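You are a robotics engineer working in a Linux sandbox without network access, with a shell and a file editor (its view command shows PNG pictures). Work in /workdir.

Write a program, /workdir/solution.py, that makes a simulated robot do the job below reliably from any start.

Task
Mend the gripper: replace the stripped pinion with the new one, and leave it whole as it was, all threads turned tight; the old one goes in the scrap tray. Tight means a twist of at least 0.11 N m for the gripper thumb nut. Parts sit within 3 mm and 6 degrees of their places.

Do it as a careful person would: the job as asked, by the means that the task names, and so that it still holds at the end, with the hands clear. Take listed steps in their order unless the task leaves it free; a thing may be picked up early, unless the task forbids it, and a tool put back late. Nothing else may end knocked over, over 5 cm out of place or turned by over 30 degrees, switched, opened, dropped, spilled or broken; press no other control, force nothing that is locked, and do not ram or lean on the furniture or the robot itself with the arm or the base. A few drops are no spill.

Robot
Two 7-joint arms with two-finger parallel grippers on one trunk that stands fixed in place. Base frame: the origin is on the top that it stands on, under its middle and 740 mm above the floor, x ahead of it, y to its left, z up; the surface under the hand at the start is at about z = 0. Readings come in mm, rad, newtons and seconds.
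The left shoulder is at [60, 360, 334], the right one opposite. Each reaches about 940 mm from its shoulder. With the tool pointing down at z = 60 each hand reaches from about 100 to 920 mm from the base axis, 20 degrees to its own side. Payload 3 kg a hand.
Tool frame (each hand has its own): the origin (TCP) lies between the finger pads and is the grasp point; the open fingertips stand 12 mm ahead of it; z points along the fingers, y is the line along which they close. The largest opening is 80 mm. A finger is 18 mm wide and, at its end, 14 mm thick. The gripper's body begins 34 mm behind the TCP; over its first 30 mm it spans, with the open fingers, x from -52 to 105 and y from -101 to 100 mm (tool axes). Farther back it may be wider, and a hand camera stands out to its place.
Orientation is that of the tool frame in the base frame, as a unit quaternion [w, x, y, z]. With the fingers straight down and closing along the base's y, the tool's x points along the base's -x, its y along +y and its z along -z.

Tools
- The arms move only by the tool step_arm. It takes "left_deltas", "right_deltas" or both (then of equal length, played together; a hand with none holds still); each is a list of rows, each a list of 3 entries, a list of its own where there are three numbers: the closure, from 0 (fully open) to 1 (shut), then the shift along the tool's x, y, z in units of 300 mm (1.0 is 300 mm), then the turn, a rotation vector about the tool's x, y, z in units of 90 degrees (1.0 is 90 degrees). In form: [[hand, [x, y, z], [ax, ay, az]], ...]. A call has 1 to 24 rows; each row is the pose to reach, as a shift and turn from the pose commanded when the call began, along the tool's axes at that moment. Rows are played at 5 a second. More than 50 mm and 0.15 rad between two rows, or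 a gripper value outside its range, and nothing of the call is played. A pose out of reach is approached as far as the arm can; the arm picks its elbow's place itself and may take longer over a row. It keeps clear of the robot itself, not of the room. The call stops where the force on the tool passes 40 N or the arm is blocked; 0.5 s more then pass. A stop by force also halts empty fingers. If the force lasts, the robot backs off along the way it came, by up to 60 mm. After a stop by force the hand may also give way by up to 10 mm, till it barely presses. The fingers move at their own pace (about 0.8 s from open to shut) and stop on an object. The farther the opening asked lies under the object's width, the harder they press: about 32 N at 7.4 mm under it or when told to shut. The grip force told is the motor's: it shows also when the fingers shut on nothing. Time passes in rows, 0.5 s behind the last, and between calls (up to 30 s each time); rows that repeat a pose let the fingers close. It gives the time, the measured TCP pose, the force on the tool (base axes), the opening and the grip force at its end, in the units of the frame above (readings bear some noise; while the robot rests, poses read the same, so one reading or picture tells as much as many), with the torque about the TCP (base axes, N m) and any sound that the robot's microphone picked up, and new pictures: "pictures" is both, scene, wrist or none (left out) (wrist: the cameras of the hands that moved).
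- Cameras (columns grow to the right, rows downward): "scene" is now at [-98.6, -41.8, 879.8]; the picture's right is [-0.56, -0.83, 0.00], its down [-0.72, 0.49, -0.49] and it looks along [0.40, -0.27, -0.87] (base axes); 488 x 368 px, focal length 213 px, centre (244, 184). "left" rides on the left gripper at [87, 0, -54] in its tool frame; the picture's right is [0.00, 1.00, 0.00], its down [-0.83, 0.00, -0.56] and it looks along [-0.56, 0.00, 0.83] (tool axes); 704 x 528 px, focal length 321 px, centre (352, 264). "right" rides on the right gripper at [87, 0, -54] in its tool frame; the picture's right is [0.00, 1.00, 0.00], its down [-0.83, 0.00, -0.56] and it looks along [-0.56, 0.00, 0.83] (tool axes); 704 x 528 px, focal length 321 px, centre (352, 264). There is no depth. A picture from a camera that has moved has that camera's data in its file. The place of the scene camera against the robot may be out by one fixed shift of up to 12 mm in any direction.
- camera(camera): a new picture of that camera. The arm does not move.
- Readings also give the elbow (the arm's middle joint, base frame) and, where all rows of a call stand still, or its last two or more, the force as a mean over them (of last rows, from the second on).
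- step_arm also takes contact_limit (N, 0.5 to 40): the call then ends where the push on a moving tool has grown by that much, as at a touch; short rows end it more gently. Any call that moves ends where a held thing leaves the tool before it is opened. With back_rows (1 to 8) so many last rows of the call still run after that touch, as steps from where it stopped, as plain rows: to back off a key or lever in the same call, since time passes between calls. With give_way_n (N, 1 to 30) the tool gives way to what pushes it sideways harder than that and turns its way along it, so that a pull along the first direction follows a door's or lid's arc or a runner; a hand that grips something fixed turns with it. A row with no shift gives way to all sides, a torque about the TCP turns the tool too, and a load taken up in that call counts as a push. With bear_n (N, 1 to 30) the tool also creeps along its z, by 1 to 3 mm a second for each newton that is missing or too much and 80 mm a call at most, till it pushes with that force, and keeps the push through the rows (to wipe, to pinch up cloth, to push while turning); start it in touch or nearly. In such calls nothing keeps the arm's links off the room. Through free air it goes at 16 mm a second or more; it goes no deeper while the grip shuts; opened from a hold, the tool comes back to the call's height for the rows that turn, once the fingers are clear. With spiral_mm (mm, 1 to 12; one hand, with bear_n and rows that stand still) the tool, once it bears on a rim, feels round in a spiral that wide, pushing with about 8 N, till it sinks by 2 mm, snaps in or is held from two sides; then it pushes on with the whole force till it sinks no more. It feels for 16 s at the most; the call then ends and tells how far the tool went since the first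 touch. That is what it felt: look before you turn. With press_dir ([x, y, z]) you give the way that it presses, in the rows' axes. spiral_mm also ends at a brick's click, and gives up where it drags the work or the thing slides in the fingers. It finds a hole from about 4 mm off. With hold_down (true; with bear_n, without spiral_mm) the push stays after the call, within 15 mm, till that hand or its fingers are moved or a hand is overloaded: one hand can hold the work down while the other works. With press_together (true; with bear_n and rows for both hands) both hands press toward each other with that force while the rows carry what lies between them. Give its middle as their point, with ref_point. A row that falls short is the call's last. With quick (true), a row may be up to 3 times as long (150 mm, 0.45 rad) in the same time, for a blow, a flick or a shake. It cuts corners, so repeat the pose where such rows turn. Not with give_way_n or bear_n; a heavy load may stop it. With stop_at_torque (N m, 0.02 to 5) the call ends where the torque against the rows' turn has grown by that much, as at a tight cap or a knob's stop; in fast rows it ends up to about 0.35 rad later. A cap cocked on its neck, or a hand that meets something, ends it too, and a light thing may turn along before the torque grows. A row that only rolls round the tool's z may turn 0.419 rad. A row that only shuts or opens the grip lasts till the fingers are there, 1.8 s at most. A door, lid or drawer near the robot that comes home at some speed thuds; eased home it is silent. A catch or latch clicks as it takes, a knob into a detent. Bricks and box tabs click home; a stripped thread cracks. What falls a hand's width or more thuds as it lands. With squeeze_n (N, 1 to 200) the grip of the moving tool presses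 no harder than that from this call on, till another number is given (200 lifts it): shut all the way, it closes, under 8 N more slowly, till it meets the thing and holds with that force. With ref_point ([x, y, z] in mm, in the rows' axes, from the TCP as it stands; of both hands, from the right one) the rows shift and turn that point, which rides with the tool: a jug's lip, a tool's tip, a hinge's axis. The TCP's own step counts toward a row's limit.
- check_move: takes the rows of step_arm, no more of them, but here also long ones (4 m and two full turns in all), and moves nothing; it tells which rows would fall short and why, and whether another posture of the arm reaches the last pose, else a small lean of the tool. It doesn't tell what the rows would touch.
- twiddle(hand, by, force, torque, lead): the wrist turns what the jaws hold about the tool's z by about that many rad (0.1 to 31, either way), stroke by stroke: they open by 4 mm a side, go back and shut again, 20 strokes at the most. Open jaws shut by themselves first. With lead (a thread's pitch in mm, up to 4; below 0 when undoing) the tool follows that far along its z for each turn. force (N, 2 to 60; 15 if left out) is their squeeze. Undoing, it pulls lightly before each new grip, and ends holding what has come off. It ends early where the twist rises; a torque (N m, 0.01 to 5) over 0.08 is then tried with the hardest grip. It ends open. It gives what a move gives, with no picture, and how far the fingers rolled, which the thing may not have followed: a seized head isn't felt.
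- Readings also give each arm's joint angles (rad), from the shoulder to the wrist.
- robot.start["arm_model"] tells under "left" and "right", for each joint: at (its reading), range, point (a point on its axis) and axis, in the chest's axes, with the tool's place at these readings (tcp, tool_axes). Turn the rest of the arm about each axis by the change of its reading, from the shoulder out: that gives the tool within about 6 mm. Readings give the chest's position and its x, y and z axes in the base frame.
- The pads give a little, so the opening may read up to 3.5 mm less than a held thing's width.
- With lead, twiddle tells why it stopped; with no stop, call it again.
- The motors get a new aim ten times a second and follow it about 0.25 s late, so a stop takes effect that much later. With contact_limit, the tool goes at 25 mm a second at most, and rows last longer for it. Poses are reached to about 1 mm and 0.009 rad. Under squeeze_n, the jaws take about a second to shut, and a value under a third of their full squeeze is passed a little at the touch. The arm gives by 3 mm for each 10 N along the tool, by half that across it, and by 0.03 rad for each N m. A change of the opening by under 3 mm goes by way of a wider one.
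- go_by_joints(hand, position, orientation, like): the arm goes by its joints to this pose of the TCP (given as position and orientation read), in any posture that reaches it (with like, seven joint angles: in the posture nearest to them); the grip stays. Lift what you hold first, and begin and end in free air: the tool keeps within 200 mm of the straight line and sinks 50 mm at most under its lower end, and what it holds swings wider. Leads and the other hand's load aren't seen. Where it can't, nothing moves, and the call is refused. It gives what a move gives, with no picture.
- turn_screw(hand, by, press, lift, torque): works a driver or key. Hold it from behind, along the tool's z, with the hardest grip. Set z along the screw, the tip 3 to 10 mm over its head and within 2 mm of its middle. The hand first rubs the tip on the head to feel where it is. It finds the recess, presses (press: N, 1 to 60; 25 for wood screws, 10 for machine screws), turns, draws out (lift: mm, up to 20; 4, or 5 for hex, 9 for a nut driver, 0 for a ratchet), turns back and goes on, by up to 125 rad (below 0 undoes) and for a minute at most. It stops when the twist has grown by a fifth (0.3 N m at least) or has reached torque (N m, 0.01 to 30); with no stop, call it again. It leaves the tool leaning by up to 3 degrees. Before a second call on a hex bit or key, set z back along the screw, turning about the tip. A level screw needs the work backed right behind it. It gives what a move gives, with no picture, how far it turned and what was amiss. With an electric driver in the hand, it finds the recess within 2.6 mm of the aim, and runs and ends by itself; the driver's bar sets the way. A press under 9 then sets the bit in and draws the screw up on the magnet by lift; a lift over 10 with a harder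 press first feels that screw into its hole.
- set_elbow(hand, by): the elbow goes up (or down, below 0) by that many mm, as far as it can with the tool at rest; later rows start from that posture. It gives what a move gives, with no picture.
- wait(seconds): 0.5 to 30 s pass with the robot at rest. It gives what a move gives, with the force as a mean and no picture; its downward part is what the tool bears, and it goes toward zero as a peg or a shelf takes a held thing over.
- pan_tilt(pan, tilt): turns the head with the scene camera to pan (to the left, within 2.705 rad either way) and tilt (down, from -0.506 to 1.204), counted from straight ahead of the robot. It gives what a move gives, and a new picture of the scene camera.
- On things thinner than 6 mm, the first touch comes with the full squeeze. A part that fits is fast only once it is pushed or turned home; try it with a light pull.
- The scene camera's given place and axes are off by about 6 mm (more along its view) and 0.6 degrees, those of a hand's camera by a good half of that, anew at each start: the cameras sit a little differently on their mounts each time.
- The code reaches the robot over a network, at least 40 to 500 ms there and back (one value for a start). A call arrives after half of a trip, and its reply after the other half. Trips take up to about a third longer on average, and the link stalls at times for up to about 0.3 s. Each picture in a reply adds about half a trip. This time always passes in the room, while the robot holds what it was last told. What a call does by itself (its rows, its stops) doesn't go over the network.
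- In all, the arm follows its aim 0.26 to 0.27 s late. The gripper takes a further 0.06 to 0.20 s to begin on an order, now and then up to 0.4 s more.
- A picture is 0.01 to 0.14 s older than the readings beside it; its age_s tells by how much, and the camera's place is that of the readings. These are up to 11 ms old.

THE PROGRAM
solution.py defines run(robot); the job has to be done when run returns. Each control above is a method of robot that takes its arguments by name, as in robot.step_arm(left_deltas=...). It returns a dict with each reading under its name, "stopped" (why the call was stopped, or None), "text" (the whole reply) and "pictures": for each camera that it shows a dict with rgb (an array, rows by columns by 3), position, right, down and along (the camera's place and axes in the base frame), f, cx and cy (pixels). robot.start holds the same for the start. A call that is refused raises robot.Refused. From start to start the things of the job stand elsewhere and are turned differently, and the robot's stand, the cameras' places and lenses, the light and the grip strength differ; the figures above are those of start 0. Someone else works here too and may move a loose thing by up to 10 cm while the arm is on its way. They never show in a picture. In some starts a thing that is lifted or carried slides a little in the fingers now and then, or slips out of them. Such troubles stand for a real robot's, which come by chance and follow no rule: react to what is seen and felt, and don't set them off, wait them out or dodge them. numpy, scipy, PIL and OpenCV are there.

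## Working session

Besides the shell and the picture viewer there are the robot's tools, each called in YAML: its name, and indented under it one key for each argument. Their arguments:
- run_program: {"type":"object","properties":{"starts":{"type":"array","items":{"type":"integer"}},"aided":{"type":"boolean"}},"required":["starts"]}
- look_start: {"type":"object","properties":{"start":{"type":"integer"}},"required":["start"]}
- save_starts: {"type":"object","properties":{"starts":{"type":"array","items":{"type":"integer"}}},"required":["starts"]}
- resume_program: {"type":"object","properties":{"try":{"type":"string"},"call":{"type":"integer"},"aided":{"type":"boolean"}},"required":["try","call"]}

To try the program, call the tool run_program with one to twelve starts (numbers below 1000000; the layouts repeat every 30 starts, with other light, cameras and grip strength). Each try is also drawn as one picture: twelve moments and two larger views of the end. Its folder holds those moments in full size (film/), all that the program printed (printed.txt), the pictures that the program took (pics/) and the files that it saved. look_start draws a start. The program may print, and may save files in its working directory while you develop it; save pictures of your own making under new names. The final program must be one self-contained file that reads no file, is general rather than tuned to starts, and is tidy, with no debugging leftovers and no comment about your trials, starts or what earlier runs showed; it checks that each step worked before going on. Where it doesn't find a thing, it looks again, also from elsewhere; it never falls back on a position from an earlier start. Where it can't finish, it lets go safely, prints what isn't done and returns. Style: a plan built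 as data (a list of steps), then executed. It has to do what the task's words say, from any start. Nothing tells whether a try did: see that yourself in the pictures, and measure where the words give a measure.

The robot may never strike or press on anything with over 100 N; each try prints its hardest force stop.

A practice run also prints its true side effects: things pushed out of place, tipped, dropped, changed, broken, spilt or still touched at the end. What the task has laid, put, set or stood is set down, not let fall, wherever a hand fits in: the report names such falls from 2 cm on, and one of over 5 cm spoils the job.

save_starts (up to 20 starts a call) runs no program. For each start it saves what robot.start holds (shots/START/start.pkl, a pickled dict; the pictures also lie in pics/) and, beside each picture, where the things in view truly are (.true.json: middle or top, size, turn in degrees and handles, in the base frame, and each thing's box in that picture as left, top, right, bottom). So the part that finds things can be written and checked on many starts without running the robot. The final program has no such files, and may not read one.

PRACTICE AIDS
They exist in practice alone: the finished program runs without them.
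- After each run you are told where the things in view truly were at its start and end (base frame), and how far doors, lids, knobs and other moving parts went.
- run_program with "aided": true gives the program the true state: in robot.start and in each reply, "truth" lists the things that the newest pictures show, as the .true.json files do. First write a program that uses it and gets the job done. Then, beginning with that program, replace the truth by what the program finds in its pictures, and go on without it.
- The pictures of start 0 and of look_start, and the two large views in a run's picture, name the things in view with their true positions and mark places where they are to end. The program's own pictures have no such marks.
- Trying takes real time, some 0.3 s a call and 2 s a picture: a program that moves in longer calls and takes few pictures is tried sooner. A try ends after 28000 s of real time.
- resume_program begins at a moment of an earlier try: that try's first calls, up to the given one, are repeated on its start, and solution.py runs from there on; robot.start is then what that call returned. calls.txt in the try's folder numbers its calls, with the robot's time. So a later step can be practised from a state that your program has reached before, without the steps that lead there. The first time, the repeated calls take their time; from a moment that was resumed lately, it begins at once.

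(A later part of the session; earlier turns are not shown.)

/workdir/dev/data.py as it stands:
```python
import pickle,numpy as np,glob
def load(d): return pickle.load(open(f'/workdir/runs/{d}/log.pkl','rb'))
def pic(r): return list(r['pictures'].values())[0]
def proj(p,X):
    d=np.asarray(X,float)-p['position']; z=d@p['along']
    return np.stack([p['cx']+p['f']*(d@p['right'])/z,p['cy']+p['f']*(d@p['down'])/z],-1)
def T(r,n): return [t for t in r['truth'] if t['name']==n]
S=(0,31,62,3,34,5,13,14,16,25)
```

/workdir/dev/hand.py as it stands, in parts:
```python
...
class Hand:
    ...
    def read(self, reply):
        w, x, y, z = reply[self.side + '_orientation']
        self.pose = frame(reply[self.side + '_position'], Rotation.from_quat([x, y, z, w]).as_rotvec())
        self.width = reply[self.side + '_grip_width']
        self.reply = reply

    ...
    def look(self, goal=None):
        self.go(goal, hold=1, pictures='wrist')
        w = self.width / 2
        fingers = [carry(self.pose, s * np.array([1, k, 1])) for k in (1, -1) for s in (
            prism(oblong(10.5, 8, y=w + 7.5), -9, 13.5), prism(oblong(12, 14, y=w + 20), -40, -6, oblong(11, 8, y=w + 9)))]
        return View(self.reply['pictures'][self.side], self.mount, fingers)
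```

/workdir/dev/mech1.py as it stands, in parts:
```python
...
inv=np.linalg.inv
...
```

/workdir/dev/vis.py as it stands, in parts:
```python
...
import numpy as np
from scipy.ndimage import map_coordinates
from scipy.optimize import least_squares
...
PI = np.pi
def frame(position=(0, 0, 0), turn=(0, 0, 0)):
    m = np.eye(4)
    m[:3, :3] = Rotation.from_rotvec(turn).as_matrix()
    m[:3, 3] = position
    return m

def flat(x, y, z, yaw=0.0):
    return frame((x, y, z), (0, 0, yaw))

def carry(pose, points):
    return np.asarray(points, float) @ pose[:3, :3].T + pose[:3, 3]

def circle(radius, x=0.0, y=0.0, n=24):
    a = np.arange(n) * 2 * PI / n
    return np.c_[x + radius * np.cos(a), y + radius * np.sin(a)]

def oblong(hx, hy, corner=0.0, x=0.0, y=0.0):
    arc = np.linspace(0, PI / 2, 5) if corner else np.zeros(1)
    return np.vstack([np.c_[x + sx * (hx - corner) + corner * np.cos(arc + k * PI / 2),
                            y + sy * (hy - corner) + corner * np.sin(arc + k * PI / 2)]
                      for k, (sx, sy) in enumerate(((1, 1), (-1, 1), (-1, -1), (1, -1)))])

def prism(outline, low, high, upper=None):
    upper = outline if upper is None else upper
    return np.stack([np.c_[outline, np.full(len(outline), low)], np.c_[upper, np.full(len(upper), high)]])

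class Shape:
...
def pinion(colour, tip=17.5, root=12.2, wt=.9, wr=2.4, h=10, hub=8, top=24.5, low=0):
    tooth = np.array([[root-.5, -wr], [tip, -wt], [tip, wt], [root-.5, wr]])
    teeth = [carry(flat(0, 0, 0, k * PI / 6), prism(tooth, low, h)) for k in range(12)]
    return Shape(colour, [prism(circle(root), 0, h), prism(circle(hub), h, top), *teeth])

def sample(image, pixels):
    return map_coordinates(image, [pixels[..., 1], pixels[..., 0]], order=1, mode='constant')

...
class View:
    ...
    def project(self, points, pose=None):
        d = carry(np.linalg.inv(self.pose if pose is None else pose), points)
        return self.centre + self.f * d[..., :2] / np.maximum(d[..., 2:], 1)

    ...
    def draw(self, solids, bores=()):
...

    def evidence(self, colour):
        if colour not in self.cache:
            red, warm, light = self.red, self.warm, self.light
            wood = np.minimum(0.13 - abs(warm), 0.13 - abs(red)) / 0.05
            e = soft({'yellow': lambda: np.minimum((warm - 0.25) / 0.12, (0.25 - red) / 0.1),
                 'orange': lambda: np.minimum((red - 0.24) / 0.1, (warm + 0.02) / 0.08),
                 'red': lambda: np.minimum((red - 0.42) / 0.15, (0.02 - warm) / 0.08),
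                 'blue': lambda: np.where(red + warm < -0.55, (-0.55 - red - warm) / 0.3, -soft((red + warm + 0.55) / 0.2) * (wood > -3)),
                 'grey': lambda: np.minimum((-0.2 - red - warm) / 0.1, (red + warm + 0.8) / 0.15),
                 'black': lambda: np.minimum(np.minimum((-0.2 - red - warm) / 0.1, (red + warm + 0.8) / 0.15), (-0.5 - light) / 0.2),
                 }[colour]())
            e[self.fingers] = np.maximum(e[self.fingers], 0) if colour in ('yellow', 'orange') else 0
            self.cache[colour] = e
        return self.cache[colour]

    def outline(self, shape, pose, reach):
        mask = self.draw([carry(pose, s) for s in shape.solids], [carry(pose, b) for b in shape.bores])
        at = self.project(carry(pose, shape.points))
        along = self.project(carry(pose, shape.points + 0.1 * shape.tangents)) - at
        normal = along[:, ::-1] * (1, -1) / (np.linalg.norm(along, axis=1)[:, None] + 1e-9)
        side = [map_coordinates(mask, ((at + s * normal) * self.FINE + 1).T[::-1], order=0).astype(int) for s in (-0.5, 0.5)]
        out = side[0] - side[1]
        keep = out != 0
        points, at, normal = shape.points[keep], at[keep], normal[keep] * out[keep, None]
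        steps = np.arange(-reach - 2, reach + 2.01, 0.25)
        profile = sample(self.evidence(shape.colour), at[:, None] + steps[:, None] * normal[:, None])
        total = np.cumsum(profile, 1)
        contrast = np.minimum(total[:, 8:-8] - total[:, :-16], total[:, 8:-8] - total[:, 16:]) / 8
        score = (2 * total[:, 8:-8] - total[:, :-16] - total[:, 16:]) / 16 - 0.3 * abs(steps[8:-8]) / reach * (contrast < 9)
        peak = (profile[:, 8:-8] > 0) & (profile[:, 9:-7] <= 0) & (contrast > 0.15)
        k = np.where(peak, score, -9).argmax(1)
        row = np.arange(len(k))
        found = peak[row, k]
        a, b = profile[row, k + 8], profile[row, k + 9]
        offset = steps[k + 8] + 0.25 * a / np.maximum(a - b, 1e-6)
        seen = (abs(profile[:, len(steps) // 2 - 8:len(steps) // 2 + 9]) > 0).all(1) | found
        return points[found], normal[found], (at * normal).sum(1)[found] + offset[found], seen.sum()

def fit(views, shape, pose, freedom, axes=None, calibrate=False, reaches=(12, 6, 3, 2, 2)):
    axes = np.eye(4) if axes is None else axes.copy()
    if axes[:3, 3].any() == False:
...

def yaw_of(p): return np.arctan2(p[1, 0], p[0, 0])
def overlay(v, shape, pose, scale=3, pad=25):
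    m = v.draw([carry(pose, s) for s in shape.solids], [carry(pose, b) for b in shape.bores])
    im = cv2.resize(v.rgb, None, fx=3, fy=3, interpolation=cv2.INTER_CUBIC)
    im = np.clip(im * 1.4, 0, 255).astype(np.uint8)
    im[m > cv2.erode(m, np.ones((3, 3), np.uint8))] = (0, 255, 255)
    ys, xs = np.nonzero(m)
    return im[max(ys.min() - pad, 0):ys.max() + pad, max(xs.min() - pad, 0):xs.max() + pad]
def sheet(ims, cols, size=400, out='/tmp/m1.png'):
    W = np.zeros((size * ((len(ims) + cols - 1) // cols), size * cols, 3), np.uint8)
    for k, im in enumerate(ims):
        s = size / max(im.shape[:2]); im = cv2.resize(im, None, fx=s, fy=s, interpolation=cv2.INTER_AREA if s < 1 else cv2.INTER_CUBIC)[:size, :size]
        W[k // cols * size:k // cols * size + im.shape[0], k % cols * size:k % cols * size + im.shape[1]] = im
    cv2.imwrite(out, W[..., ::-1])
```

```bash
cd /workdir; cat runs/011_start2/out.txt | cut -c1-200 | sed 's/  */ /g' | awk '/^turn/{printf "%s", $0; next} {print}' | sed 's/the force on the tool changed by as much as was asked.*/CONTACT/; s/e force on the tool changed by as much as was asked; the com/CONTACT/'
```

```text
new [323.96 53.38 0. 0. 0. 73.79] 0.43272727272727274 0.13482406682815393
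new [323.79 53.26 0. 0. 0. 73.79] 0.6949152542372882 -0.04320253638054098
new [323.46 53.6 0. 0. 0. 74.53] 0.6932515337423313 -0.6603937686504814
new [323.97 53.7 0. 0. 0. 74.1 ] 0.7610062893081762 -0.8948319943187114
grip [323.6, 54.7, 25.7] [-0.23, 0.07, 0.11] [-0.03, -0.03, -0.04] 14.8 25.1 381.2
expected [ -0.7 -0.77 25.7 -136.61 -117.07 0.11]
inhand [-2.59 -0.06 27.87] [ 0.6 8.41 -0.12] 0.76 -0.1
housing [ 310.86 -117.69 0. -0. -0. -107.62] 0.72
inhand [-0.94 -0.34 26.59] [-2.71 2.93 0.08] 0.67 -1.25
== pinion 0 0 0 err [ 0.18 -0.36 13.72]
down [311.8, -117.3, 71.5] [-0.3, 0.0, 1.1] [-0.02, -0.03, 0.02] 14.7 24.3 : CONTACT
 z 8.915190563881097
bear [311.8, -117.5, 71.4] [-0.56, 0.06, 7.85] [0.0, -0.14, 0.0] 14.7 24.2 398.5
 z 8.81802453496141
housing [ 310.67 -117.53 0. -0. -0. -107.55] 0.62
inhand [-3.27 -0.59 27.67] [-0.77 -5.17 1.2 ] 0.63 -0.97
[np.float64(12.2), np.float64(-15.7)]
== pinion 1 0 0 err [ 0.08 -0.36 14.51]
down [311.0, -115.2, 69.4] [-0.2, 0.3, 0.6] [-0.01, 0.0, 0.02] 14.7 24.7 : CONTACT
 z 5.7137677095510355
bear [311.0, -116.0, 61.4] [0.13, 0.77, 6.08] [-0.03, 0.07, 0.02] 14.7 24.6 411.3
 z -2.27726290353052
housing [ 310.76 -115.75 0. -0. -0. -107.82] 0.68
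inhand [-3.67 -0.06 28.68] [-1.31 2.45 -0.82] 0.63 -0.26
[np.float64(13.4), np.float64(-14.9)]
== pinion 0 1 0 err [ 0.02 -0.38 14.31]
down [311.2, -112.4, 69.9] [-0.2, -0.5, 1.4] [0.02, -0.03, -0.02] 14.7 24.3 : CONTACT
 z 5.211408767227638
bear [311.7, -113.3, 69.9] [-1.43, 0.89, 7.74] [-0.03, 0.08, 0.0] 14.6 25.4 423.9
 z 5.221799011760012
housing [ 310.74 -115.65 0. -0. -0. -107.72] 0.62
inhand [-3. -0.09 27.58] [ 0.02 -1.09 -0.79] 0.49 -0.74
[np.float64(12.2), np.float64(-14.8)]
== pinion 2 0 0 err [ 0.47 -0.69 14.4 ]
down [310.4, -115.2, 68.3] [0.1, -1.0, -0.2] [-0.01, 0.01, -0.01] 14.6 24.6 : CONTACT
 z 4.701143502084264
bear [311.2, -115.6, 61.2] [-0.38, 0.36, 5.81] [-0.04, 0.01, 0.03] 14.6 25.1 436.6
 z -2.3820782853708806
housing [ 309.8 -114.85 0. -0. -0. -107.64] 0.57
inhand [-3.13 -0.05 27.69] [ 0.14 -1.56 -0.41] 0.59 -0.98
[np.float64(12.0), np.float64(-14.0)]
== pinion 0 2 0 err [-0.65 -0.03 13.61]
down [311.8, -112.3, 69.7] [0.1, 0.2, 0.2] [-0.01, 0.01, 0.01] 14.6 24.8 : CONTACT
 z 6.00612619588663
bear [312.1, -112.8, 69.6] [-1.37, 0.95, 7.4] [0.02, 0.07, 0.0] 14.6 25.8 449.2
 z 5.914997591627497
housing [ 309.83 -114.83 0. -0. -0. -107.64] 0.56
inhand [-2.78 -0.11 27.4 ] [-0.04 1.3 -0.1 ] 0.66 -0.96
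[np.float64(13.0), np.float64(-15.3)]
== pinion 0 0 4 err [ 0.03 0.31 14.58]
down [309.7, -112.5, 69.5] [-0.4, -0.2, 1.8] [0.0, 0.0, 0.01] 14.6 24.8 : CONTACT
 z 6.079786524675804
bear [310.1, -113.0, 69.4] [-1.06, 0.88, 7.62] [-0.01, -0.01, -0.01] 14.6 25.2 460.8
 z 5.9912187292765395
housing [ 310.05 -114.76 0. -0. -0. -107.91] 0.55
inhand [-2.72 -0.16 27.58] [-0.4 -0.53 0.37] 0.62 -0.72
[np.float64(12.5), np.float64(-15.2)]
== pinion 0 0 8 err [-0.13 0.4 14.51]
down [309.3, -113.1, 69.6] [0.3, 0.2, 0.6] [0.01, -0.05, -0.01] 14.6 25.1 : CONTACT
 z 6.0057285751048965
bear [309.9, -112.5, 61.1] [-1.2, 1.51, 5.3] [0.02, 0.02, -0.02] 14.6 24.9 472.5
 z -2.4942714248950963
housing [ 309.59 -113. 0. -0. -0. -107.74] 0.55
inhand [-0.64 -0.11 26.25] [-0.14 3.02 -0.74] 0.53 -1.2
[np.float64(14.3), np.float64(-15.2)]
== pinion 0 0 15 err [-0.9 -0.02 13.85]
down [309.1, -112.8, 71.2] [0.3, 0.1, 0.2] [-0.02, 0.04, 0.0] 14.6 25.7 : CONTACT
 z 8.95275179175971
bear [309.4, -113.3, 70.7] [-0.48, 0.96, 7.57] [0.05, 0.1, -0.04] 14.6 25.3 484.9
 z 8.454102765932667
housing [ 309.31 -112.91 0. -0. -0. -107.47] 0.6
inhand [-1.69 -0.07 29.35] [ 0.12 -1.66 -2.31] 0.56 -1.08
[np.float64(14.3), np.float64(-15.2)]
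== pinion 0 0 0 err [ 0.32 0.26 14.25]
down [309.5, -111.8, 64.0] [-1.2, 0.6, 2.6] [-0.04, 0.03, 0.02] 14.7 25.5 493.5
 z -1.3536080337339342
housing [ 309.91 -112.16 0. -0. -0. -107.49] 0.82
[('pinion', [310.0, -112.0, 48.0], 13.0, 0), ('pinion', [145.0, -136.0, 16.0], -80.0, 0), (' board', [344.0, 151.0, 7.0], -100.0, 0)] [np.float64(14.2), np.float64(-14.3)]
bridge [ 303.09 -378.46 0. 0. 0. -0.88] 0.6725978647686833
grip [330.0, -379.0, 15.3] [0.07, -0.06, -0.14] [0.0, 0.01, 0.0] 26.8 34.5 508.0
expected [ 26.97 -0.04 15.19 -0.23 -179.77 -0.54]
inhand [27.88 0.3 15.29] [-1.24 -0.23 -0.24] 0.59 -0.92
housing [ 309.44 -112.29 0. -0. -0. -107.57] 0.59
inhand [28.29 -0.44 13.66] [ 0.37 -0.24 0.2 ] 0.39 -1.09
== bridge 0 0 0 err [ 0.4 0.66 23.5 0.91 -0.54 -0.08]
down [336.3, -121.4, 61.8] [0.3, 0.7, 0.3] [0.02, -0.03, 0.0] 26.8 34.8 : CONTACT
 z 0.9982311088586258
housing [ 309.7 -112.15 0. -0. -0. -107.63] 0.65
inhand [27.97 -0.04 14.43] [-0.88 -0.2 0.22] 0.48 -0.98
== bridge 1 0 0 err [-0.32 0.12 24.41 1.27 -0.36 -0.24]
down [337.2, -121.6, 62.1] [-0.1, -0.3, 0.3] [-0.01, -0.02, -0.04] 26.8 34.4 : CONTACT
 z 0.7126136736263078
housing [ 309.89 -113.11 0. -0. -0. -107.67] 0.61
inhand [27.8 -0.75 14.28] [ 0.17 -0.02 0.56] 0.53 -1.09
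== bridge 0 1 0 err [-0.8 0.18 24.56 1.1 -0.37 0.29]
down [338.0, -121.4, 61.9] [0.0, 0.7, 0.2] [0.01, -0.01, 0.02] 26.8 34.9 : CONTACT
 z 0.664696714747862
housing [ 310.57 -113.08 0. -0. -0. -107.04] 0.58
inhand [27.94 -0.52 13.9 ] [-0.17 -0.18 -0.44] 0.52 -1.09
== bridge 2 0 0 err [-0.05 0.3 24.02 1.74 -0.6 -0.01]
down [336.7, -123.5, 82.0] [0.3, 0.4, 0.4] [0.01, 0.02, -0.01] 26.8 34.5 : CONTACT
 z 21.1215735988481
bear [337.2, -123.2, 82.0] [-0.42, 0.7, 4.44] [-0.01, -0.03, 0.03] 26.8 34.7 550.2
 z 21.114252632823167
housing [ 310.7 -112.92 0. -0. -0. -107.02] 0.63
inhand [27.96 -0.29 14.12] [-0.28 0.08 0.12] 0.44 -0.97
== bridge 0 2 0 err [ 0.1 0.15 24.77 1.45 -0.6 -0.15]
down [339.9, -122.0, 82.0] [0.2, -0.8, 0.3] [-0.01, -0.01, -0.01] 26.8 34.4 : CONTACT
 z 20.86783276006993
bear [339.8, -121.9, 82.0] [-0.04, 0.1, 4.57] [0.02, 0.05, 0.0] 26.8 34.5 560.8
 z 20.860318764489207
housing [ 310.49 -113.17 0. -0. -0. -106.94] 0.6
inhand [28.12 -0.53 14.09] [ 0.49 0.14 -0.19] 0.5 -1.07
== bridge 0 0 1.5 err [-0.7 0.51 24.02 1.41 -0.4 -0.03]
down [337.6, -119.8, 82.0] [0.4, 0.3, 0.2] [-0.03, -0.03, -0.01] 26.8 35.0 : CONTACT
 z 20.918751586726927
bear [337.8, -119.6, 71.9] [0.04, 0.03, 1.4] [0.01, -0.02, -0.01] 26.8 34.6 573.4
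 z 10.818751586726933
housing [ 310.93 -112.33 0. -0. -0. -106.16] 0.57
inhand [27.99 -0.33 13.82] [ 0.82 -0.12 0.17] 0.46 -1.24
== bridge 0 0 3 err [ 0.15 0.03 23.81 0.52 -0.87 0.4 ]
down [338.7, -118.4, 82.1] [0.0, 0.4, 1.2] [0.0, 0.04, 0.01] 26.8 34.6 : CONTACT
 z 21.169252785795663
bear [338.7, -118.7, 82.0] [0.38, 0.63, 4.69] [0.05, 0.09, -0.02] 26.8 34.3 585.0
 z 21.063773666976743
housing [ 310.96 -112.45 0. -0. -0. -106.16] 0.61
inhand [27.69 -0.23 14.07] [ 0.2 -0.1 -0.35] 0.51 -1.06
== bridge 0 0 0 err [ 0.04 -0.03 24.28 0.04 -0.55 -0.4 ]
down [337.2, -120.3, 62.0] [-0.5, -0.1, 1.1] [-0.03, -0.04, 0.0] 26.8 34.1 : CONTACT
 z 0.9769179584626855
housing [ 311.24 -112.37 0. -0. -0. -106.1 ] 0.72
[('pinion', [311.0, -112.0, 48.0], 15.0, 0), ('bridge', [310.0, -112.0, 51.0], -107.0, 0), ('pinion', [145.0, -136.0, 16.0], -80.0, 0), (' board', [344.0, 151.0, 7.0], -100.0, 0)] [np.float64(14.6), n
nut [ 300.74 -299.73 0. 0. 0. 0. ] 0.9541284403669725
grip [300.9, -299.6, 15.6] [0.16, 0.03, -0.11] [0.0, 0.02, -0.02] 22.7 30.6 606.5
housing [ 310.97 -112.42 0. -0. -0. -106.08] 0.69
inhand [-5.75 -0.23 22.57] [ 1.62 -6.05 -0. ] 0.78 -0.09
== nut 0 0 err [ 0.01 0.56 10.14]
down [268.1, -103.9, 85.0] [-0.9, 0.2, -1.1] [-0.02, -0.01, 0.0] 22.4 30.4 : CONTACT
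 z 1.4407603309782644
up [268.6, -104.0, 97.2] [0.5, -0.5, 0.3] [0.01, -0.04, 0.01] 22.4 30.3 620.1
housing [ 311.26 -111.91 0. -0. -0. -106.29] 0.76
inhand [-5.04 -0.35 21.48] [1.11 1.04 0. ] 0.71 -0.03
== nut 1 0 err [0.34 0.05 9.71]
down [268.9, -103.9, 84.8] [0.7, 0.6, 0.7] [0.02, 0.02, 0.01] 22.4 30.7 : CONTACT
 z 2.310897710592009
bear [269.0, -104.3, 84.7] [-0.66, 1.48, 5.28] [0.06, 0.02, 0.04] 22.4 30.2 631.5
 z 2.2206963976893164
up [267.8, -104.1, 94.8] [0.5, 0.9, -0.5] [-0.01, 0.0, -0.01] 22.4 30.2 633.0
housing [ 311.35 -112.14 0. -0. -0. -106.29] 0.74
inhand [-4.68 -0.51 21.61] [0.87 0.41 0. ] 0.66 -0.06
== nut 2 0 err [-0.03 -0.17 9.59]
down [267.9, -105.6, 84.9] [0.6, 0.6, 1.0] [0.02, 0.0, 0.0] 22.4 30.0 : CONTACT
 z 2.2791508503723676
bear [268.1, -106.0, 84.8] [-0.63, 0.77, 4.62] [0.04, 0.01, -0.01] 22.4 30.0 644.4
 z 2.1866775808205574
up [268.6, -104.9, 94.6] [0.0, -0.1, -0.1] [-0.01, 0.01, 0.02] 22.4 30.3 646.0
housing [ 311.26 -112.19 0. -0. -0. -106.19] 0.72
inhand [-4.73 -0.55 21.35] [ 1.41 0.87 -0. ] 0.64 0.14
== nut 0 3 err [0.65 0.54 9.74]
down [271.8, -103.9, 85.0] [-0.6, 0.6, 0.5] [0.05, 0.04, 0.0] 22.4 30.4 : CONTACT
 z 2.6391329145489664
bear [271.9, -104.1, 84.9] [-0.54, 0.98, 4.84] [0.04, -0.03, 0.05] 22.4 30.2 657.4
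 z 2.5484503441597894
up [272.0, -103.7, 95.3] [-0.2, -0.2, -0.4] [0.03, -0.01, 0.01] 22.4 30.8 658.9
housing [ 311.44 -112.33 0. -0. -0. -106.11] 0.77
inhand [-5.87 -0.35 22.27] [-2.2 0.65 0. ] 0.66 0.32
== nut 0 0 err [ 0.03 -0.28 9.38]
down [268.0, -104.4, 85.0] [-0.6, -0.3, 0.5] [-0.01, 0.0, 0.01] 22.4 30.5 : CONTACT
 z 1.7606231967652732
turn 0 [273.0, -102.8, 84.8] [0.1, -1.1, 10.0] [0.01, 0.0, 0.02] 22.8 18.7 671.2 yaw 2.4
[([273.0, -101.0, 69.0], 153.0, [61.0, 77.0])]
turn 1 [272.8, -101.9, 81.5] [-2.8, 2.3, 12.7] [0.06, 0.08, 0.01] 23.4 20.8 681.5 yaw 2.4
[([273.0, -101.0, 68.0], 15.0, [60.0, 76.0])]
turn 2 [273.0, -102.2, 80.5] [-0.2, -1.0, 5.3] [0.01, 0.01, 0.02] 22.8 19.4 692.9 yaw 2.4
[([272.0, -101.0, 68.0], -121.0, [60.0, 76.0])]
turn 3 [272.6, -102.3, 80.5] [-2.4, 1.3, 12.0] [0.08, 0.05, -0.01] 23.2 20.8 704.2 yaw 2.39
turn 4 [273.4, -101.8, 80.3] [-1.2, 2.5, 12.3] [0.01, 0.02, -0.01] 23.2 20.5 713.4 yaw 2.39
turn 5 [272.5, -102.4, 80.2] [-2.0, 2.4, 11.2] [0.07, 0.04, 0.05] 23.1 20.8 722.9 yaw 2.39
turn 6 [273.2, -102.1, 79.4] [-0.3, 3.8, 12.1] [0.07, 0.08, 0.0] 23.4 20.0 732.5 yaw 2.39
turn 7 [272.9, -102.1, 79.1] [0.0, -0.2, 11.9] [0.04, 0.04, 0.06] 23.2 20.7 741.6 yaw 2.4
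[([272.0, -101.0, 66.0], -88.0, [58.0, 74.0])]
turn 8 [272.4, -102.1, 78.7] [-2.0, 2.1, 10.2] [0.04, 0.03, 0.02] 23.3 20.7 751.9 yaw 2.4
turn 9 [273.4, -101.8, 78.0] [-1.2, 4.5, 11.0] [0.07, 0.03, 0.0] 22.9 20.3 761.4 yaw 2.39
turn 10 [273.1, -102.0, 78.1] [-2.3, 1.7, 12.3] [0.06, 0.05, -0.01] 23.5 20.3 772.2 yaw 2.39
turn 11 [273.6, -101.4, 77.5] [0.9, 3.8, 11.9] [0.04, 0.05, -0.04] 23.0 20.5 781.2 yaw 2.39
turn 12 [272.5, -102.3, 76.8] [-2.5, -1.6, 6.8] [0.05, -0.01, -0.01] 22.8 20.4 790.8 yaw 2.4
[([273.0, -100.0, 64.0], -55.0, [56.0, 72.0])]
turn 13 [273.4, -102.0, 76.5] [-0.2, 0.1, 9.6] [0.01, 0.05, 0.03] 23.4 20.6 806.3 yaw 2.4
turn 14 [272.7, -102.3, 75.4] [-0.7, -2.3, 5.7] [0.04, 0.01, 0.02] 22.7 20.6 819.3 yaw 2.39
turn 15 [273.4, -101.8, 75.6] [0.9, 0.2, 10.2] [0.0, 0.03, -0.03] 23.4 20.7 833.9 yaw 2.39
turn 16 [272.8, -101.9, 74.2] [0.0, 0.2, 0.0] [0.03, 0.05, -0.05] 22.6 18.9 ): the torque grew by the amount asked; the commanded pose is 849.0 yaw 2.32
 more [273.4, -102.0, 74.2] [-1.15, -0.39, 4.79] [-0.04, 0.09, 0.08] 22.6 19.1 850.5
 yaw 2.371 []
 more [273.8, -101.2, 74.2] [0.68, -0.28, 4.78] [-0.07, 0.08, 0.05] 22.6 19.4 852.1
 yaw 2.425 []
[([273.0, -100.0, 63.0], 120.0, [55.0, 71.0])]
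housing [ 307.42 -121.59 0. -0. -0. -121.28] 0.68
[('pinion', [307.0, -121.0, 48.0], 0.0, 0), ('bridge', [307.0, -122.0, 51.0], -122.0, 0), ('mb nut', [273.0, -100.0, 63.0], 120.0, 0), ('mb nut', [356.0, -301.0, 8.0], -32.0, 0), ('pinion', [145.0, -1
nut [ 355.14 -301.05 0. 0. 0. 0. ] 0.926605504587156
grip [355.0, -300.9, 15.7] [0.08, 0.09, 0.2] [-0.01, -0.01, -0.02] 23.2 34.1 868.6
housing [ 306.99 -121.1 0. -0. -0. -121.67] 0.56
inhand [-4.68 -0.12 18.85] [ 2.73 -3.95 0. ] 0.79 -0.05
== nut 0 0 err [-0.04 -0.11 9.86]
down [337.0, -145.7, 82.3] [-0.2, 0.5, 0.9] [0.0, 0.02, 0.03] 23.2 34.3 : CONTACT
 z 2.4507466060564482
bear [336.7, -145.7, 82.3] [0.17, 0.56, 4.7] [0.04, -0.04, -0.02] 23.2 34.5 879.4
 z 2.459819674047317
turn 0 [340.6, -142.0, 75.8] [0.3, 1.5, 3.1] [0.01, 0.02, 0.0] 23.3 21.9 882.8 yaw 2.4
[([273.0, -100.0, 63.0], 120.0, [55.0, 71.0]), ([341.0, -142.0, 68.0], -135.0, [60.0, 76.0])]
turn 1 [340.2, -143.0, 76.0] [-3.0, -0.3, 8.3] [0.02, 0.01, 0.03] 22.7 20.0 894.1 yaw 2.4
[([272.0, -98.0, 63.0], 121.0, [55.0, 71.0]), ([341.0, -140.0, 68.0], 88.0, [60.0, 76.0])]
turn 2 [341.5, -142.1, 75.8] [0.8, 2.0, 8.5] [0.01, 0.02, 0.01] 23.4 20.5 904.7 yaw 2.39
[([273.0, -99.0, 63.0], 120.0, [55.0, 71.0]), ([341.0, -142.0, 67.0], -50.0, [59.0, 75.0])]
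turn 3 [340.6, -142.9, 75.5] [-2.5, 1.9, 11.7] [0.03, -0.01, -0.05] 23.5 20.5 915.1 yaw 2.39
turn 4 [341.2, -142.4, 75.5] [-2.1, 1.7, 10.3] [0.04, -0.03, -0.01] 22.9 20.0 924.1 yaw 2.4
turn 5 [341.1, -142.6, 73.8] [-1.2, -0.3, 4.6] [0.03, -0.01, -0.02] 23.4 20.5 934.6 yaw 2.39
turn 6 [341.9, -142.0, 74.2] [0.1, 0.2, 11.2] [0.09, 0.05, 0.02] 22.6 20.4 944.8 yaw 2.4
turn 7 [341.0, -142.9, 73.9] [0.3, 0.6, 7.7] [0.03, -0.11, 0.01] 23.3 19.9 953.9 yaw 2.39
[([275.0, -95.0, 63.0], 118.0, [55.0, 71.0]), ([341.0, -141.0, 66.0], -18.0, [58.0, 74.0])]
turn 8 [341.8, -142.3, 73.5] [1.3, 2.8, 9.3] [0.06, 0.08, -0.01] 23.2 20.7 964.4 yaw 2.39
turn 9 [341.2, -142.2, 73.3] [-1.2, 2.5, 10.6] [0.03, -0.03, -0.02] 23.2 20.4 973.6 yaw 2.39
turn 10 [341.2, -142.3, 72.6] [-0.7, 2.6, 10.7] [0.06, 0.07, 0.02] 23.2 20.7 982.8 yaw 2.39
turn 11 [340.9, -142.4, 72.2] [-1.5, 1.4, 8.5] [0.05, -0.15, 0.01] 22.7 20.8 992.2 yaw 2.39
turn 12 [341.3, -142.0, 71.2] [-1.9, 3.5, 10.1] [0.05, 0.09, -0.04] 23.4 21.1 1001.7 yaw 2.39
[([278.0, -94.0, 63.0], 115.0, [55.0, 71.0]), ([342.0, -142.0, 64.0], 14.0, [56.0, 72.0])]
turn 13 [341.6, -141.8, 70.7] [0.6, 3.2, 8.7] [0.04, 0.03, 0.01] 22.9 19.5 1017.3 yaw 2.39
turn 14 [341.0, -142.7, 71.1] [-0.2, -0.3, 7.3] [0.01, 0.12, 0.04] 23.2 20.2 1031.9 yaw 2.39
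turn 15 [341.1, -142.4, 70.8] [0.5, -0.8, -0.3] [0.02, 0.01, 0.04] 23.1 19.8 ): the torque grew by the amount asked; the commanded pose is 1045.0 yaw 2.16
 more [341.3, -143.1, 70.8] [-0.38, 0.33, 4.89] [-0.04, 0.03, 0.06] 23.1 19.7 1046.5
 yaw 2.205 []
 more [341.6, -142.9, 70.8] [-0.33, -0.46, 4.6] [0.09, 0.01, 0.02] 22.7 19.7 1048.1
 yaw 2.257 []
 more [340.6, -143.2, 70.7] [-0.87, -0.53, 4.66] [0.07, -0.05, -0.04] 22.7 18.7 1049.7
 yaw 2.305 []
 more [340.7, -142.5, 71.0] [-0.77, -0.69, 3.23] [0.1, -0.06, -0.01] 22.6 18.9 1051.2
 yaw 2.358 []
 more [341.0, -142.6, 71.0] [-0.84, 0.04, 5.88] [-0.05, 0.04, 0.1] 22.6 19.5 1052.8
 yaw 2.403 []
 more [341.2, -142.9, 71.1] [-0.27, 0.37, 6.08] [-0.07, 0.02, 0.06] 22.6 19.5 1054.3
 yaw 2.455 []
 more [341.1, -142.6, 71.0] [-0.74, -0.96, 5.53] [-0.08, 0.09, 0.09] 22.6 19.1 1055.9
 yaw 2.509 []
 more [341.1, -142.9, 71.0] [-0.8, 0.47, 6.33] [-0.02, -0.03, 0.15] 22.6 18.5 1057.4
 yaw 2.558 []
[([293.0, -78.0, 63.0], 100.0, [55.0, 71.0]), ([341.0, -141.0, 63.0], -39.0, [55.0, 71.0])]
housing [ 305.73 -126.16 0. -0. -0. -116.97] 0.03
[('pinion', [317.0, -110.0, 48.0], -20.0, 0), ('bridge', [317.0, -110.0, 51.0], -143.0, 0), ('mb nut', [293.0, -78.0, 63.0], 100.0, 0), ('mb nut', [341.0, -141.0, 63.0], -39.0, 0), ('pinion', [145.0, 
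```

```bash
cd /workdir/dev; cat > t3.py <<'E'
from vis import *
from data import *
exec(open('hand.py').read())
np.set_printoptions(precision=2,suppress=True,linewidth=200)
fix,_=load('009_start2'); M=frame(fix[:3],fix[3:]); log=load('011_start2'); inv=np.linalg.inv
print([(i,t) for i,(t,r) in enumerate(log)])
print(log[-2][1]['text']); print(log[-2][1].keys())
class R: pass
def view(r):
    rb=R(); rb.start=r; h=Hand(rb,'left'); h.mount=M; h.go=lambda *a,**k:None
    return h.look(),h.pose
NUT=Shape('yellow',[prism(circle(12),6,16),prism(circle(7),0,6)])
BR=Shape('black',[prism(oblong(50,14,5),0,8)],[prism(circle(r,x),0,8) for r,x in ((3.5,-40),(3.5,40),(8.7,0))],2)
NEW=pinion('orange')
if __name__=='__main__':
  ims=[]
  for i,(t,r) in enumerate(log):
    v,tool=view(r)
    if t=='new':
        P,q,info=fit([v],NEW,flat(324,53.5,0,np.radians(74)),[3,3,0,0,0,.1]); ims.append(overlay(v,NEW,P))
    if t in('new held','new over'):
        h=frame([-.7,0,25.7],np.radians([-136.61,-117.07,0.11])); P,q,info=fit([v],NEW,tool@h,[.3,.7,3,.01,.05,.1],axes=tool); print(t,(inv(tool)@P)[:3,3],q); ims.append(overlay(v,NEW,P,pad=50))
    if t=='nut over':
        h=frame([0,0,15.6],[0,PI,0]); P,q,info=fit([v],NUT,tool@h,[.3,.7,3,.01,.05,0],axes=tool); print(t,(inv(tool)@P)[:3,3],q); ims.append(overlay(v,NUT,P,pad=50))
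    if t in('bridge held','bridge over'):
        h=frame([28,0,15.2],[0,PI,0]); P,q,info=fit([v],BR,tool@h,[3,.7,3,.01,.1,0.02],axes=tool); print(t,(inv(tool)@P)[:3,3],q); ims.append(overlay(v,BR,P,pad=50))
    if t=='bridge':
        P,q,info=fit([v],BR,flat(302,-378,0),[3,3,0,0,0,.1]); ims.append(overlay(v,BR,P)); ims.append(cv2.applyColorMap(np.uint8(127+127*v.evidence('black')),cv2.COLORMAP_JET)[...,::-1][0:300,200:500])
  sheet(ims,4)
E
python3 t3.py
```

```text
[(0, 'new'), (1, 'new'), (2, 'new'), (3, 'new'), (4, 'new held'), (5, 'new over'), (6, 'new up'), (7, 'new up'), (8, 'new up'), (9, 'new up'), (10, 'new up'), (11, 'new up'), (12, 'new up'), (13, 'new up'), (14, 'new in'), (15, 'bridge'), (16, 'bridge held'), (17, 'bridge over'), (18, 'bridge up'), (19, 'bridge up'), (20, 'bridge up'), (21, 'bridge up'), (22, 'bridge up'), (23, 'bridge up'), (24, 'bridge up'), (25, 'bridge in'), (26, 'nut'), (27, 'nut over'), (28, 'nut up'), (29, 'nut up'), (30, 'nut up'), (31, 'nut up'), (32, 'turn'), (33, 'turn'), (34, 'turn'), (35, 'turn'), (36, 'turn'), (37, 'turn'), (38, 'nut in'), (39, 'nut'), (40, 'nut over'), (41, 'turn'), (42, 'turn'), (43, 'turn'), (44, 'turn'), (45, 'turn'), (46, 'turn'), (47, 'nut in')]
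time_s: 1061.1
left_position: [340.9, -142.2, 70.8]
left_orientation: [0.001, 0.83, 0.557, -0.001]
left_wrist_force: [-0.2, -0.9, 0.2]
left_mean force: [0.08, -0.01, 0.03]
left_ft_torque: [0.01, -0.02, 0.01]
left_grip_width: 30.8
left_grip_force: 0.1
left_joint angles: [0.405, 0.634, 0.639, 2.082, -0.642, 0.627, -0.473]
left_elbow: [262.8, 219.5, 549.9]
right_position: [299.5, -499.3, 380.1]
right_orientation: [0.0, 0.0, 1.0, 0.0]
right_wrist_force: [0.1, -0.1, 0.2]
right_mean force: [0.2, -0.15, -0.22]
right_ft_torque: [0.02, 0.01, 0.01]
right_grip_width: 80.2
right_grip_force: 0.1
right_joint angles: [-0.272, -0.948, -0.199, 2.712, -0.164, 1.37, -0.356]
right_elbow: [-146.5, -316.2, 585.1]
left joints allow a turn about the tool's z of: [3.491, -3.491]
chest position: [0.3, -0.1, 334.1]
chest axes: [[1.0, 0.0, 0.0], [0.0, 1.0, 0.0], [0.0, 0.0, 1.0]]
head pan, tilt: [-0.248, 1.173]
dict_keys(['stopped', 'text', 'time_s', 'left_position', 'left_orientation', 'left_wrist_force', 'left_mean force', 'left_ft_torque', 'left_grip_width', 'left_grip_force', 'left_joint angles', 'left_elbow', 'right_position', 'right_orientation', 'right_wrist_force', 'right_mean force', 'right_ft_torque', 'right_grip_width', 'right_grip_force', 'right_joint angles', 'right_elbow', "left joints allow a turn about the tool's z of", 'chest position', 'chest axes', 'head pan, tilt', 'truth', 'pictures'])
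new held [ 0.94 -0.02 25.38] 0.6216216216216216
new over [-3.55 -0.34 23.69] 0.5714285714285714
bridge held [27.86  0.33 15.35] 0.5961538461538461
bridge over [28.3  -0.47 13.66] 0.4025974025974026
nut over [-1.78 -0.24 19.71] 0.7272727272727273
nut over [-1.07  0.15 16.44] 0.8679245283018868
```

View /tmp/m1.png

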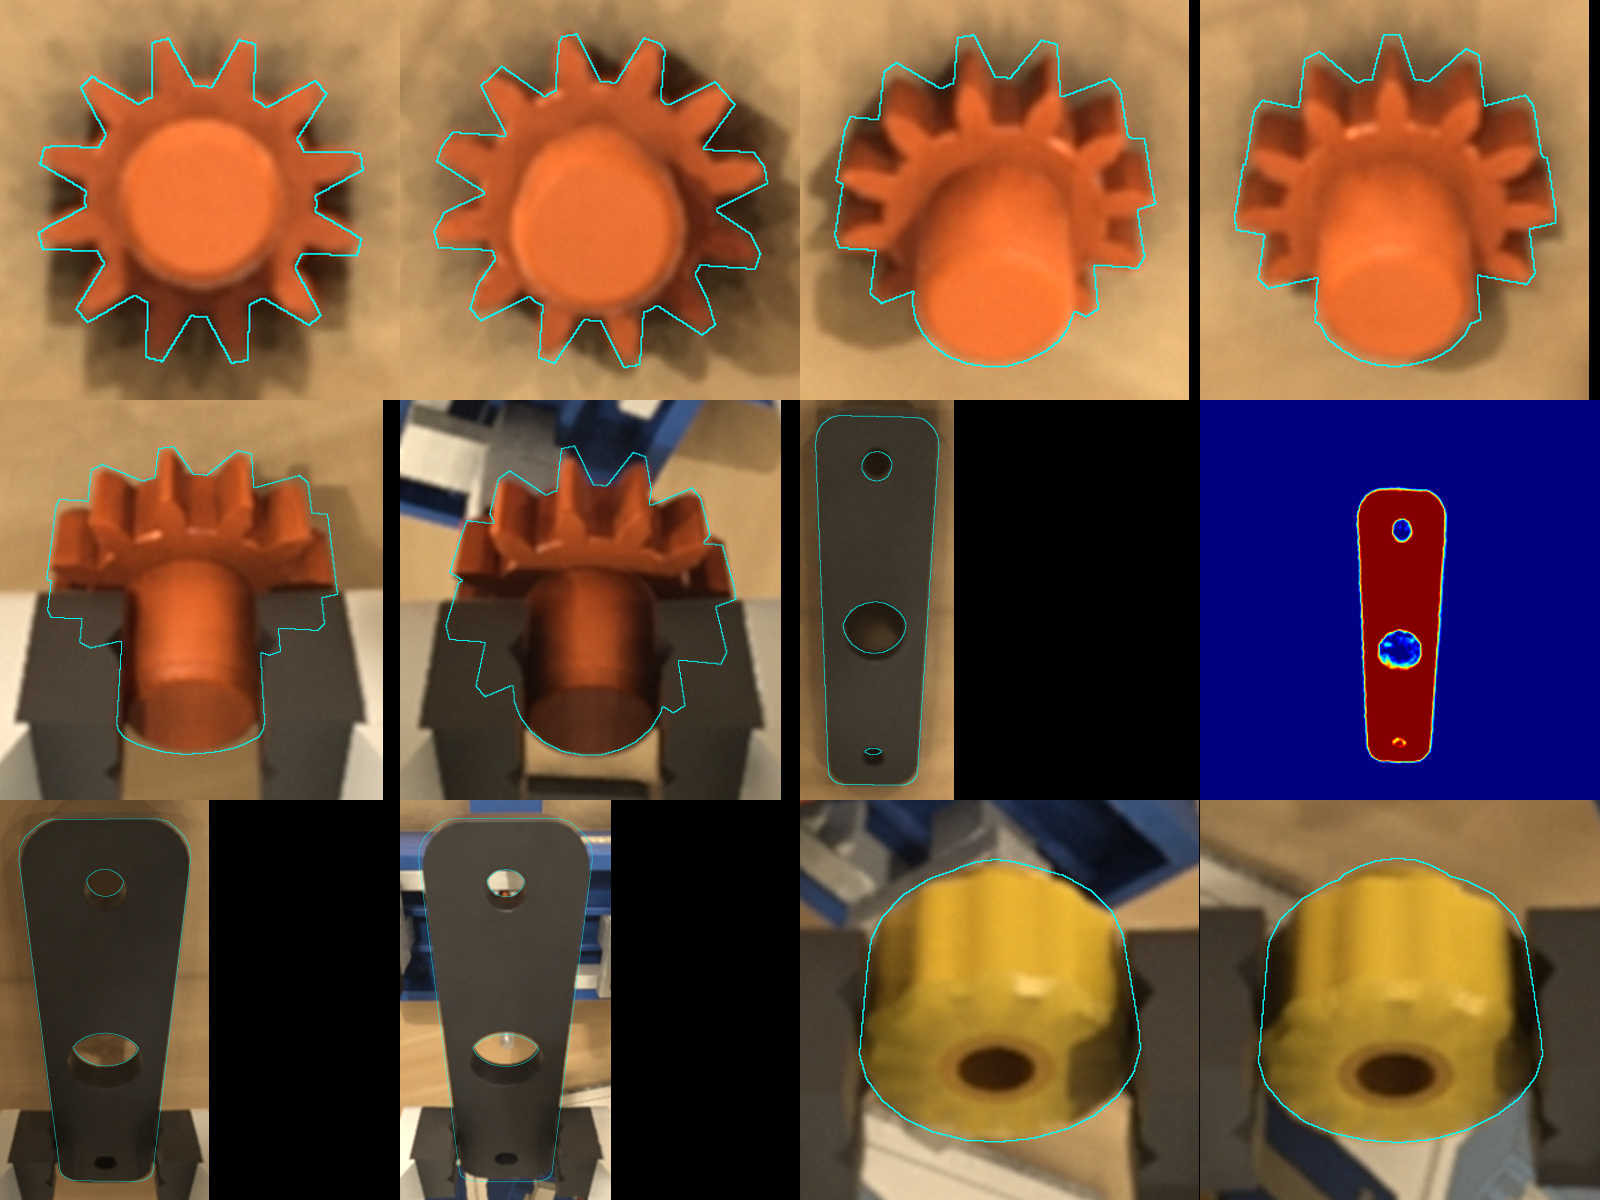

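```bash
cd /workdir/dev; python3 - <<'E'
s=open('vis.py').read()
a=s.index('    def evidence(self'); b=s.index('def yaw_of')
new='''    def evidence(self, colour):
        red, warm, light = self.red, self.warm, self.light
        cool = -red - warm
        limits = {'yellow': ((warm - 0.25) / 0.12, (0.25 - red) / 0.1),
                  'orange': ((red - 0.24) / 0.1, (warm + 0.02) / 0.08),
                  'red': ((red - 0.42) / 0.15, (0.02 - warm) / 0.08),
                  'blue': ((cool - 0.8) / 0.25,),
                  'grey': ((cool - 0.2) / 0.1, (0.8 - cool) / 0.15),
                  'black': ((cool - 0.2) / 0.1, (0.8 - cool) / 0.15, (-0.5 - light) / 0.2)}[colour]
        return np.clip(np.min(limits, 0), -1, 1) * ~self.fingers

    def outline(self, shape, pose, reach):
        mask = self.draw([carry(pose, s) for s in shape.solids], [carry(pose, b) for b in shape.bores])
        at = self.project(carry(pose, shape.points))
        along = self.project(carry(pose, shape.points + 0.1 * shape.tangents)) - at
        normal = along[:, ::-1] * (1, -1) / (np.linalg.norm(along, axis=1)[:, None] + 1e-9)
        inner, outer = (sample(mask, (at + s * normal) * self.FINE + 1, 0).astype(int) for s in (-0.4, 0.4))
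        keep = (inner != outer) & (sample(~self.fingers, at, 0) > 0)
        points, at, normal = shape.points[keep], at[keep], (normal * (inner - outer)[:, None])[keep]
        steps = np.arange(-reach - 2, reach + 2.01, 0.25)
        across = at[:, None] + steps[:, None] * normal[:, None]
        if shape.colour not in self.cache:
            self.cache[shape.colour] = self.evidence(shape.colour)
        total = np.cumsum(sample(self.cache[shape.colour], across), 1)
        inside, outside = (total[:, 8:-8] - total[:, :-16]) / 8, (total[:, 8:-8] - total[:, 16:]) / 8
        score = np.where(np.minimum(inside, outside) > 0.1, inside + outside - 0.5 * abs(steps[8:-8]) / reach, 0)
        rough = steps[8:-8][score.argmax(1)]
        slope = sum(gaussian_filter1d(sample(self.rgb[..., c].astype(np.float32), across), 2.5, order=1) ** 2 for c in range(3))
        weight = (slope / (slope.max(1, keepdims=True) + 1e-9)) ** 2 * np.exp(-((steps - rough[:, None]) / 1.5) ** 4) + 1e-30
        offset = weight @ steps / weight.sum(1)
        found = score.max(1) > 0
        return points[found], normal[found], ((at * normal).sum(1) + offset)[found], len(points)

def fit(views, shape, pose, freedom, axes=None, calibrate=False, reaches=(12, 6, 3, 2, 2)):
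    axes = frame(pose[:3, 3]) if axes is None else axes
    spread = np.r_[freedom, np.array([4, 4, 4, 0.006, 0.006, 0.006]) * calibrate]
    free = np.flatnonzero(spread)
    rest = np.linalg.inv(axes) @ pose
    def unpack(x):
        v = np.zeros(12)
        v[free] = x * spread[free]
        return axes @ frame(v[:3], v[3:6]) @ rest, frame(v[6:9], v[9:])
    def misfit(x):
        part, mount = unpack(x)
        return np.concatenate([(v.project(carry(part, p), v.given @ mount if calibrate else None) * n).sum(1) - d
                               for v, (p, n, d, _) in zip(views, edges)])
    x = np.zeros(len(free))
    for reach in reaches:
        edges = [v.outline(shape, unpack(x)[0], reach) for v in views]
        scale = 0.25 * reach
        def cost(x):
            r = misfit(x)
            return np.r_[r / (1 + (r / scale) ** 2) ** 0.25 / 1.5, x]
        x = least_squares(cost, x, max_nfev=12).x
        if calibrate:
            for v in views:
                v.pose = v.given @ unpack(x)[1]
    r = misfit(x)
    return unpack(x)[0], (abs(r) < 1.2).sum() / max(sum(e[3] for e in edges), 20), dict(rms=r.std() if len(r) else 9, n=len(r), bias=np.median(r) if len(r) else 0, mount=unpack(x)[1])

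'''
s=s[:a]+new+s[b:]
s=s.replace("from scipy.ndimage import map_coordinates","from scipy.ndimage import gaussian_filter1d, map_coordinates")
s=s.replace("""def sample(image, pixels):
    return map_coordinates(image, [pixels[..., 1], pixels[..., 0]], order=1, mode='constant')""","""def sample(image, pixels, order=1):
    return map_coordinates(image, [pixels[..., 1], pixels[..., 0]], order=order, mode='constant')""")
s=s.replace("""    return Shape(colour, [prism(circle(root), 0, h)""","""    return Shape(colour, [prism(circle(root), low, h)""").replace("*teeth])","*teeth], spacing=1.2)")
open('vis.py','w').write(s)
E
cat > t4.py <<'E'
from t3 import *
import t2x
L=[load('009_start2'),load('009_start32')]
def cases(name,idx,dz,low=True):
    o=[]
    for fix,lg in L:
        for i in idx:
            r=lg[i][1]; v=View(pic(r),frame(fix[:3],fix[3:]))
            for t in T(r,name):
                c=t['centre']
                if low and c[2]>20: continue
                uv=v.project(c)
                if not(40<uv[0]<664 and 30<uv[1]<350): continue
                o.append((v,flat(c[0],c[1],0,np.radians(t['yaw']+dz)),[3,3,0,0,0,.1],None))
    return o
V=[view(r) for t,r in log]
def hand(i,h,fr): return (V[i][0],V[i][1]@h,fr,V[i][1])
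t2x.tune(lambda r,low,top,rc:Shape('yellow',[prism(circle(r),low,top),prism(circle(rc),0,low)]),[11.8,6,16,7],cases('gripper thumb nut',(14,21,29,38,13),0),[.3,1,.5,1])
def br(hx,hy,c,h,r1,r2): return Shape('black',[prism(oblong(hx,hy,c),0,h)],[prism(circle(r,x),0,h) for r,x in ((r1,-40),(r1,40),(r2,0))],2)
t2x.tune(br,[50,14,6,8,3.5,8.7],cases('bearing bridge',(29,),90)+[(V[15][0],flat(302,-378,0),[3,3,0,0,0,.1],None)]+[hand(i,frame([28,0,15.2],[0,PI,0]),[3,1,0,0,0,.03]) for i in (16,17,20)],[.5,.3,1,.5,.3,.3])
def ho(hx,hy,h,lx,ly,lz): return Shape('blue',[prism(oblong(hx,hy),lz,h),prism(oblong(lx,ly),lz,h)],spacing=4)
t2x.tune(ho,[70,30.7,47,12,50,0],cases('gripper housing',(15,22,30,31,37,38),0,False),[.4,.4,.5,.5,.5,1,.5])
t2x.tune(lambda *x:pinion('orange',*x),[17.5,11.9,.6,2.4,10,8,24.5,0],[(V[i][0],flat(324,53.5,0,np.radians(74)),[3,3,0,0,0,.1],None) for i in range(4)]+[hand(i,frame([-.7,0,25.7],np.radians([-136.61,-117.07,0.11])),[3,1,0,0,0,.1]) for i in (4,5,6)],[.4,.5,.3,.4,1,.3,.5,.5])
E
cat > t2x.py <<'E'
from vis import *
def tune(make,x0,C,step):
    def cost(x,show=False):
        sh=make(*x); s=0
        for v,P,fr,ax in C:
            P2,q,i=fit([v],sh,P,fr,axes=ax,reaches=(4,2))
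            p,n,d,_=v.outline(sh,P2,3); r=(v.project(carry(P2,p))*n).sum(1)-d
            s+=np.minimum(abs(r),1.5).mean()
            if show: print(P2[:2,3]-P[:2,3] if ax is None else (np.linalg.inv(ax)@P2)[:3,3],round(q,2),round(i['bias'],2),end=' | ')
        return s/len(C)
    x=np.array(x0,float); best=cost(x)
    for k in (1,.5,.25):
        for rep in range(2):
            for j in range(len(x)):
                for sg in (1,-1):
                    while True:
                        y=x.copy(); y[j]+=sg*k*step[j]; c=cost(y)
                        if c<best-1e-3: x,best=y,c
                        else: break
    print('\n',x,best); cost(x,True); print()
E
sed -i 's/^print(\[(i,t).*//; s/^print(log\[-2\].*//' t3.py; time python3 t4.py
```

```text
 [11.8   6.   15.75  5.75] 0.382954799458049
[-0.18  0.21] 1.0 0.09 | [ 0.15 -0.01] 0.95 -0.16 | [-0.57  0.23] 1.0 0.07 | [-0.35  0.12] 1.0 -0.03 | [-1.    0.26] 1.0 -0.03 | [0.58 0.11] 0.98 0.03 | [0.15 0.18] 0.99 -0.09 | [ 0.07 -0.83] 1.0 0.09 | [ 0.21 -0.75] 0.9 -0.15 | [-0.03 -0.58] 0.99 0.08 | [-0.03 -0.6 ] 0.98 -0.03 | [-0.19 -0.6 ] 1.0 -0.03 | [0.08 0.27] 0.99 0.14 | [-0.16  0.36] 1.0 0.08 | 

 [50.   14.    6.    7.38  3.5   8.32] 0.5036662216028523
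[ 0.32 -0.39] 0.84 -0.05 | [-0.47 -0.63] 0.85 -0.06 | [ 0.46 -0.46] 0.86 -0.07 | [27.78  0.12 15.2 ] 0.77 0.09 | [27.76 -0.41 15.2 ] 0.6 0.05 | [27.65 -0.45 15.2 ] 0.63 -0.14 | 

 [69.6  30.5  47.   11.62 49.5   0.25] 0.35265157325147206
[ 0.32 -0.31] 0.72 0.06 | [0.09 0.58] 0.67 0.18 | [0.33 0.11] 0.85 0.08 | [-0.1  -0.06] 0.54 0.14 | [ 0.25 -0.1 ] 0.54 0.28 | [ 0.47 -0.42] 0.87 -0.01 | [-0.52 -0.51] 0.72 -0.15 | [-0.64 -0.36] 0.58 -0.17 | [-0.1  -0.52] 0.85 -0.09 | [-0.01 -0.2 ] 0.51 -0.16 | [-0.68  0.29] 0.54 -0.17 | [-0.21 -0.17] 0.86 -0.01 | 

 [17.1  12.9   0.53  2.5  10.75  7.7  24.5  -3.  ] 0.43647770825501564
[-0.53 -0.15] 0.82 -0.14 | [-0.61  0.16] 0.85 0.01 | [-0.8  -0.04] 0.63 0.04 | [-0.7  0.4] 0.66 0.09 | [-0.45 -0.08 25.7 ] 0.33 0.08 | [-0.8  -0.32 25.7 ] 0.29 0.06 | [-0.94 -0.73 25.7 ] 0.29 0.03 | 
real	0m47.774s
user	0m47.322s
sys	0m0.532s
```

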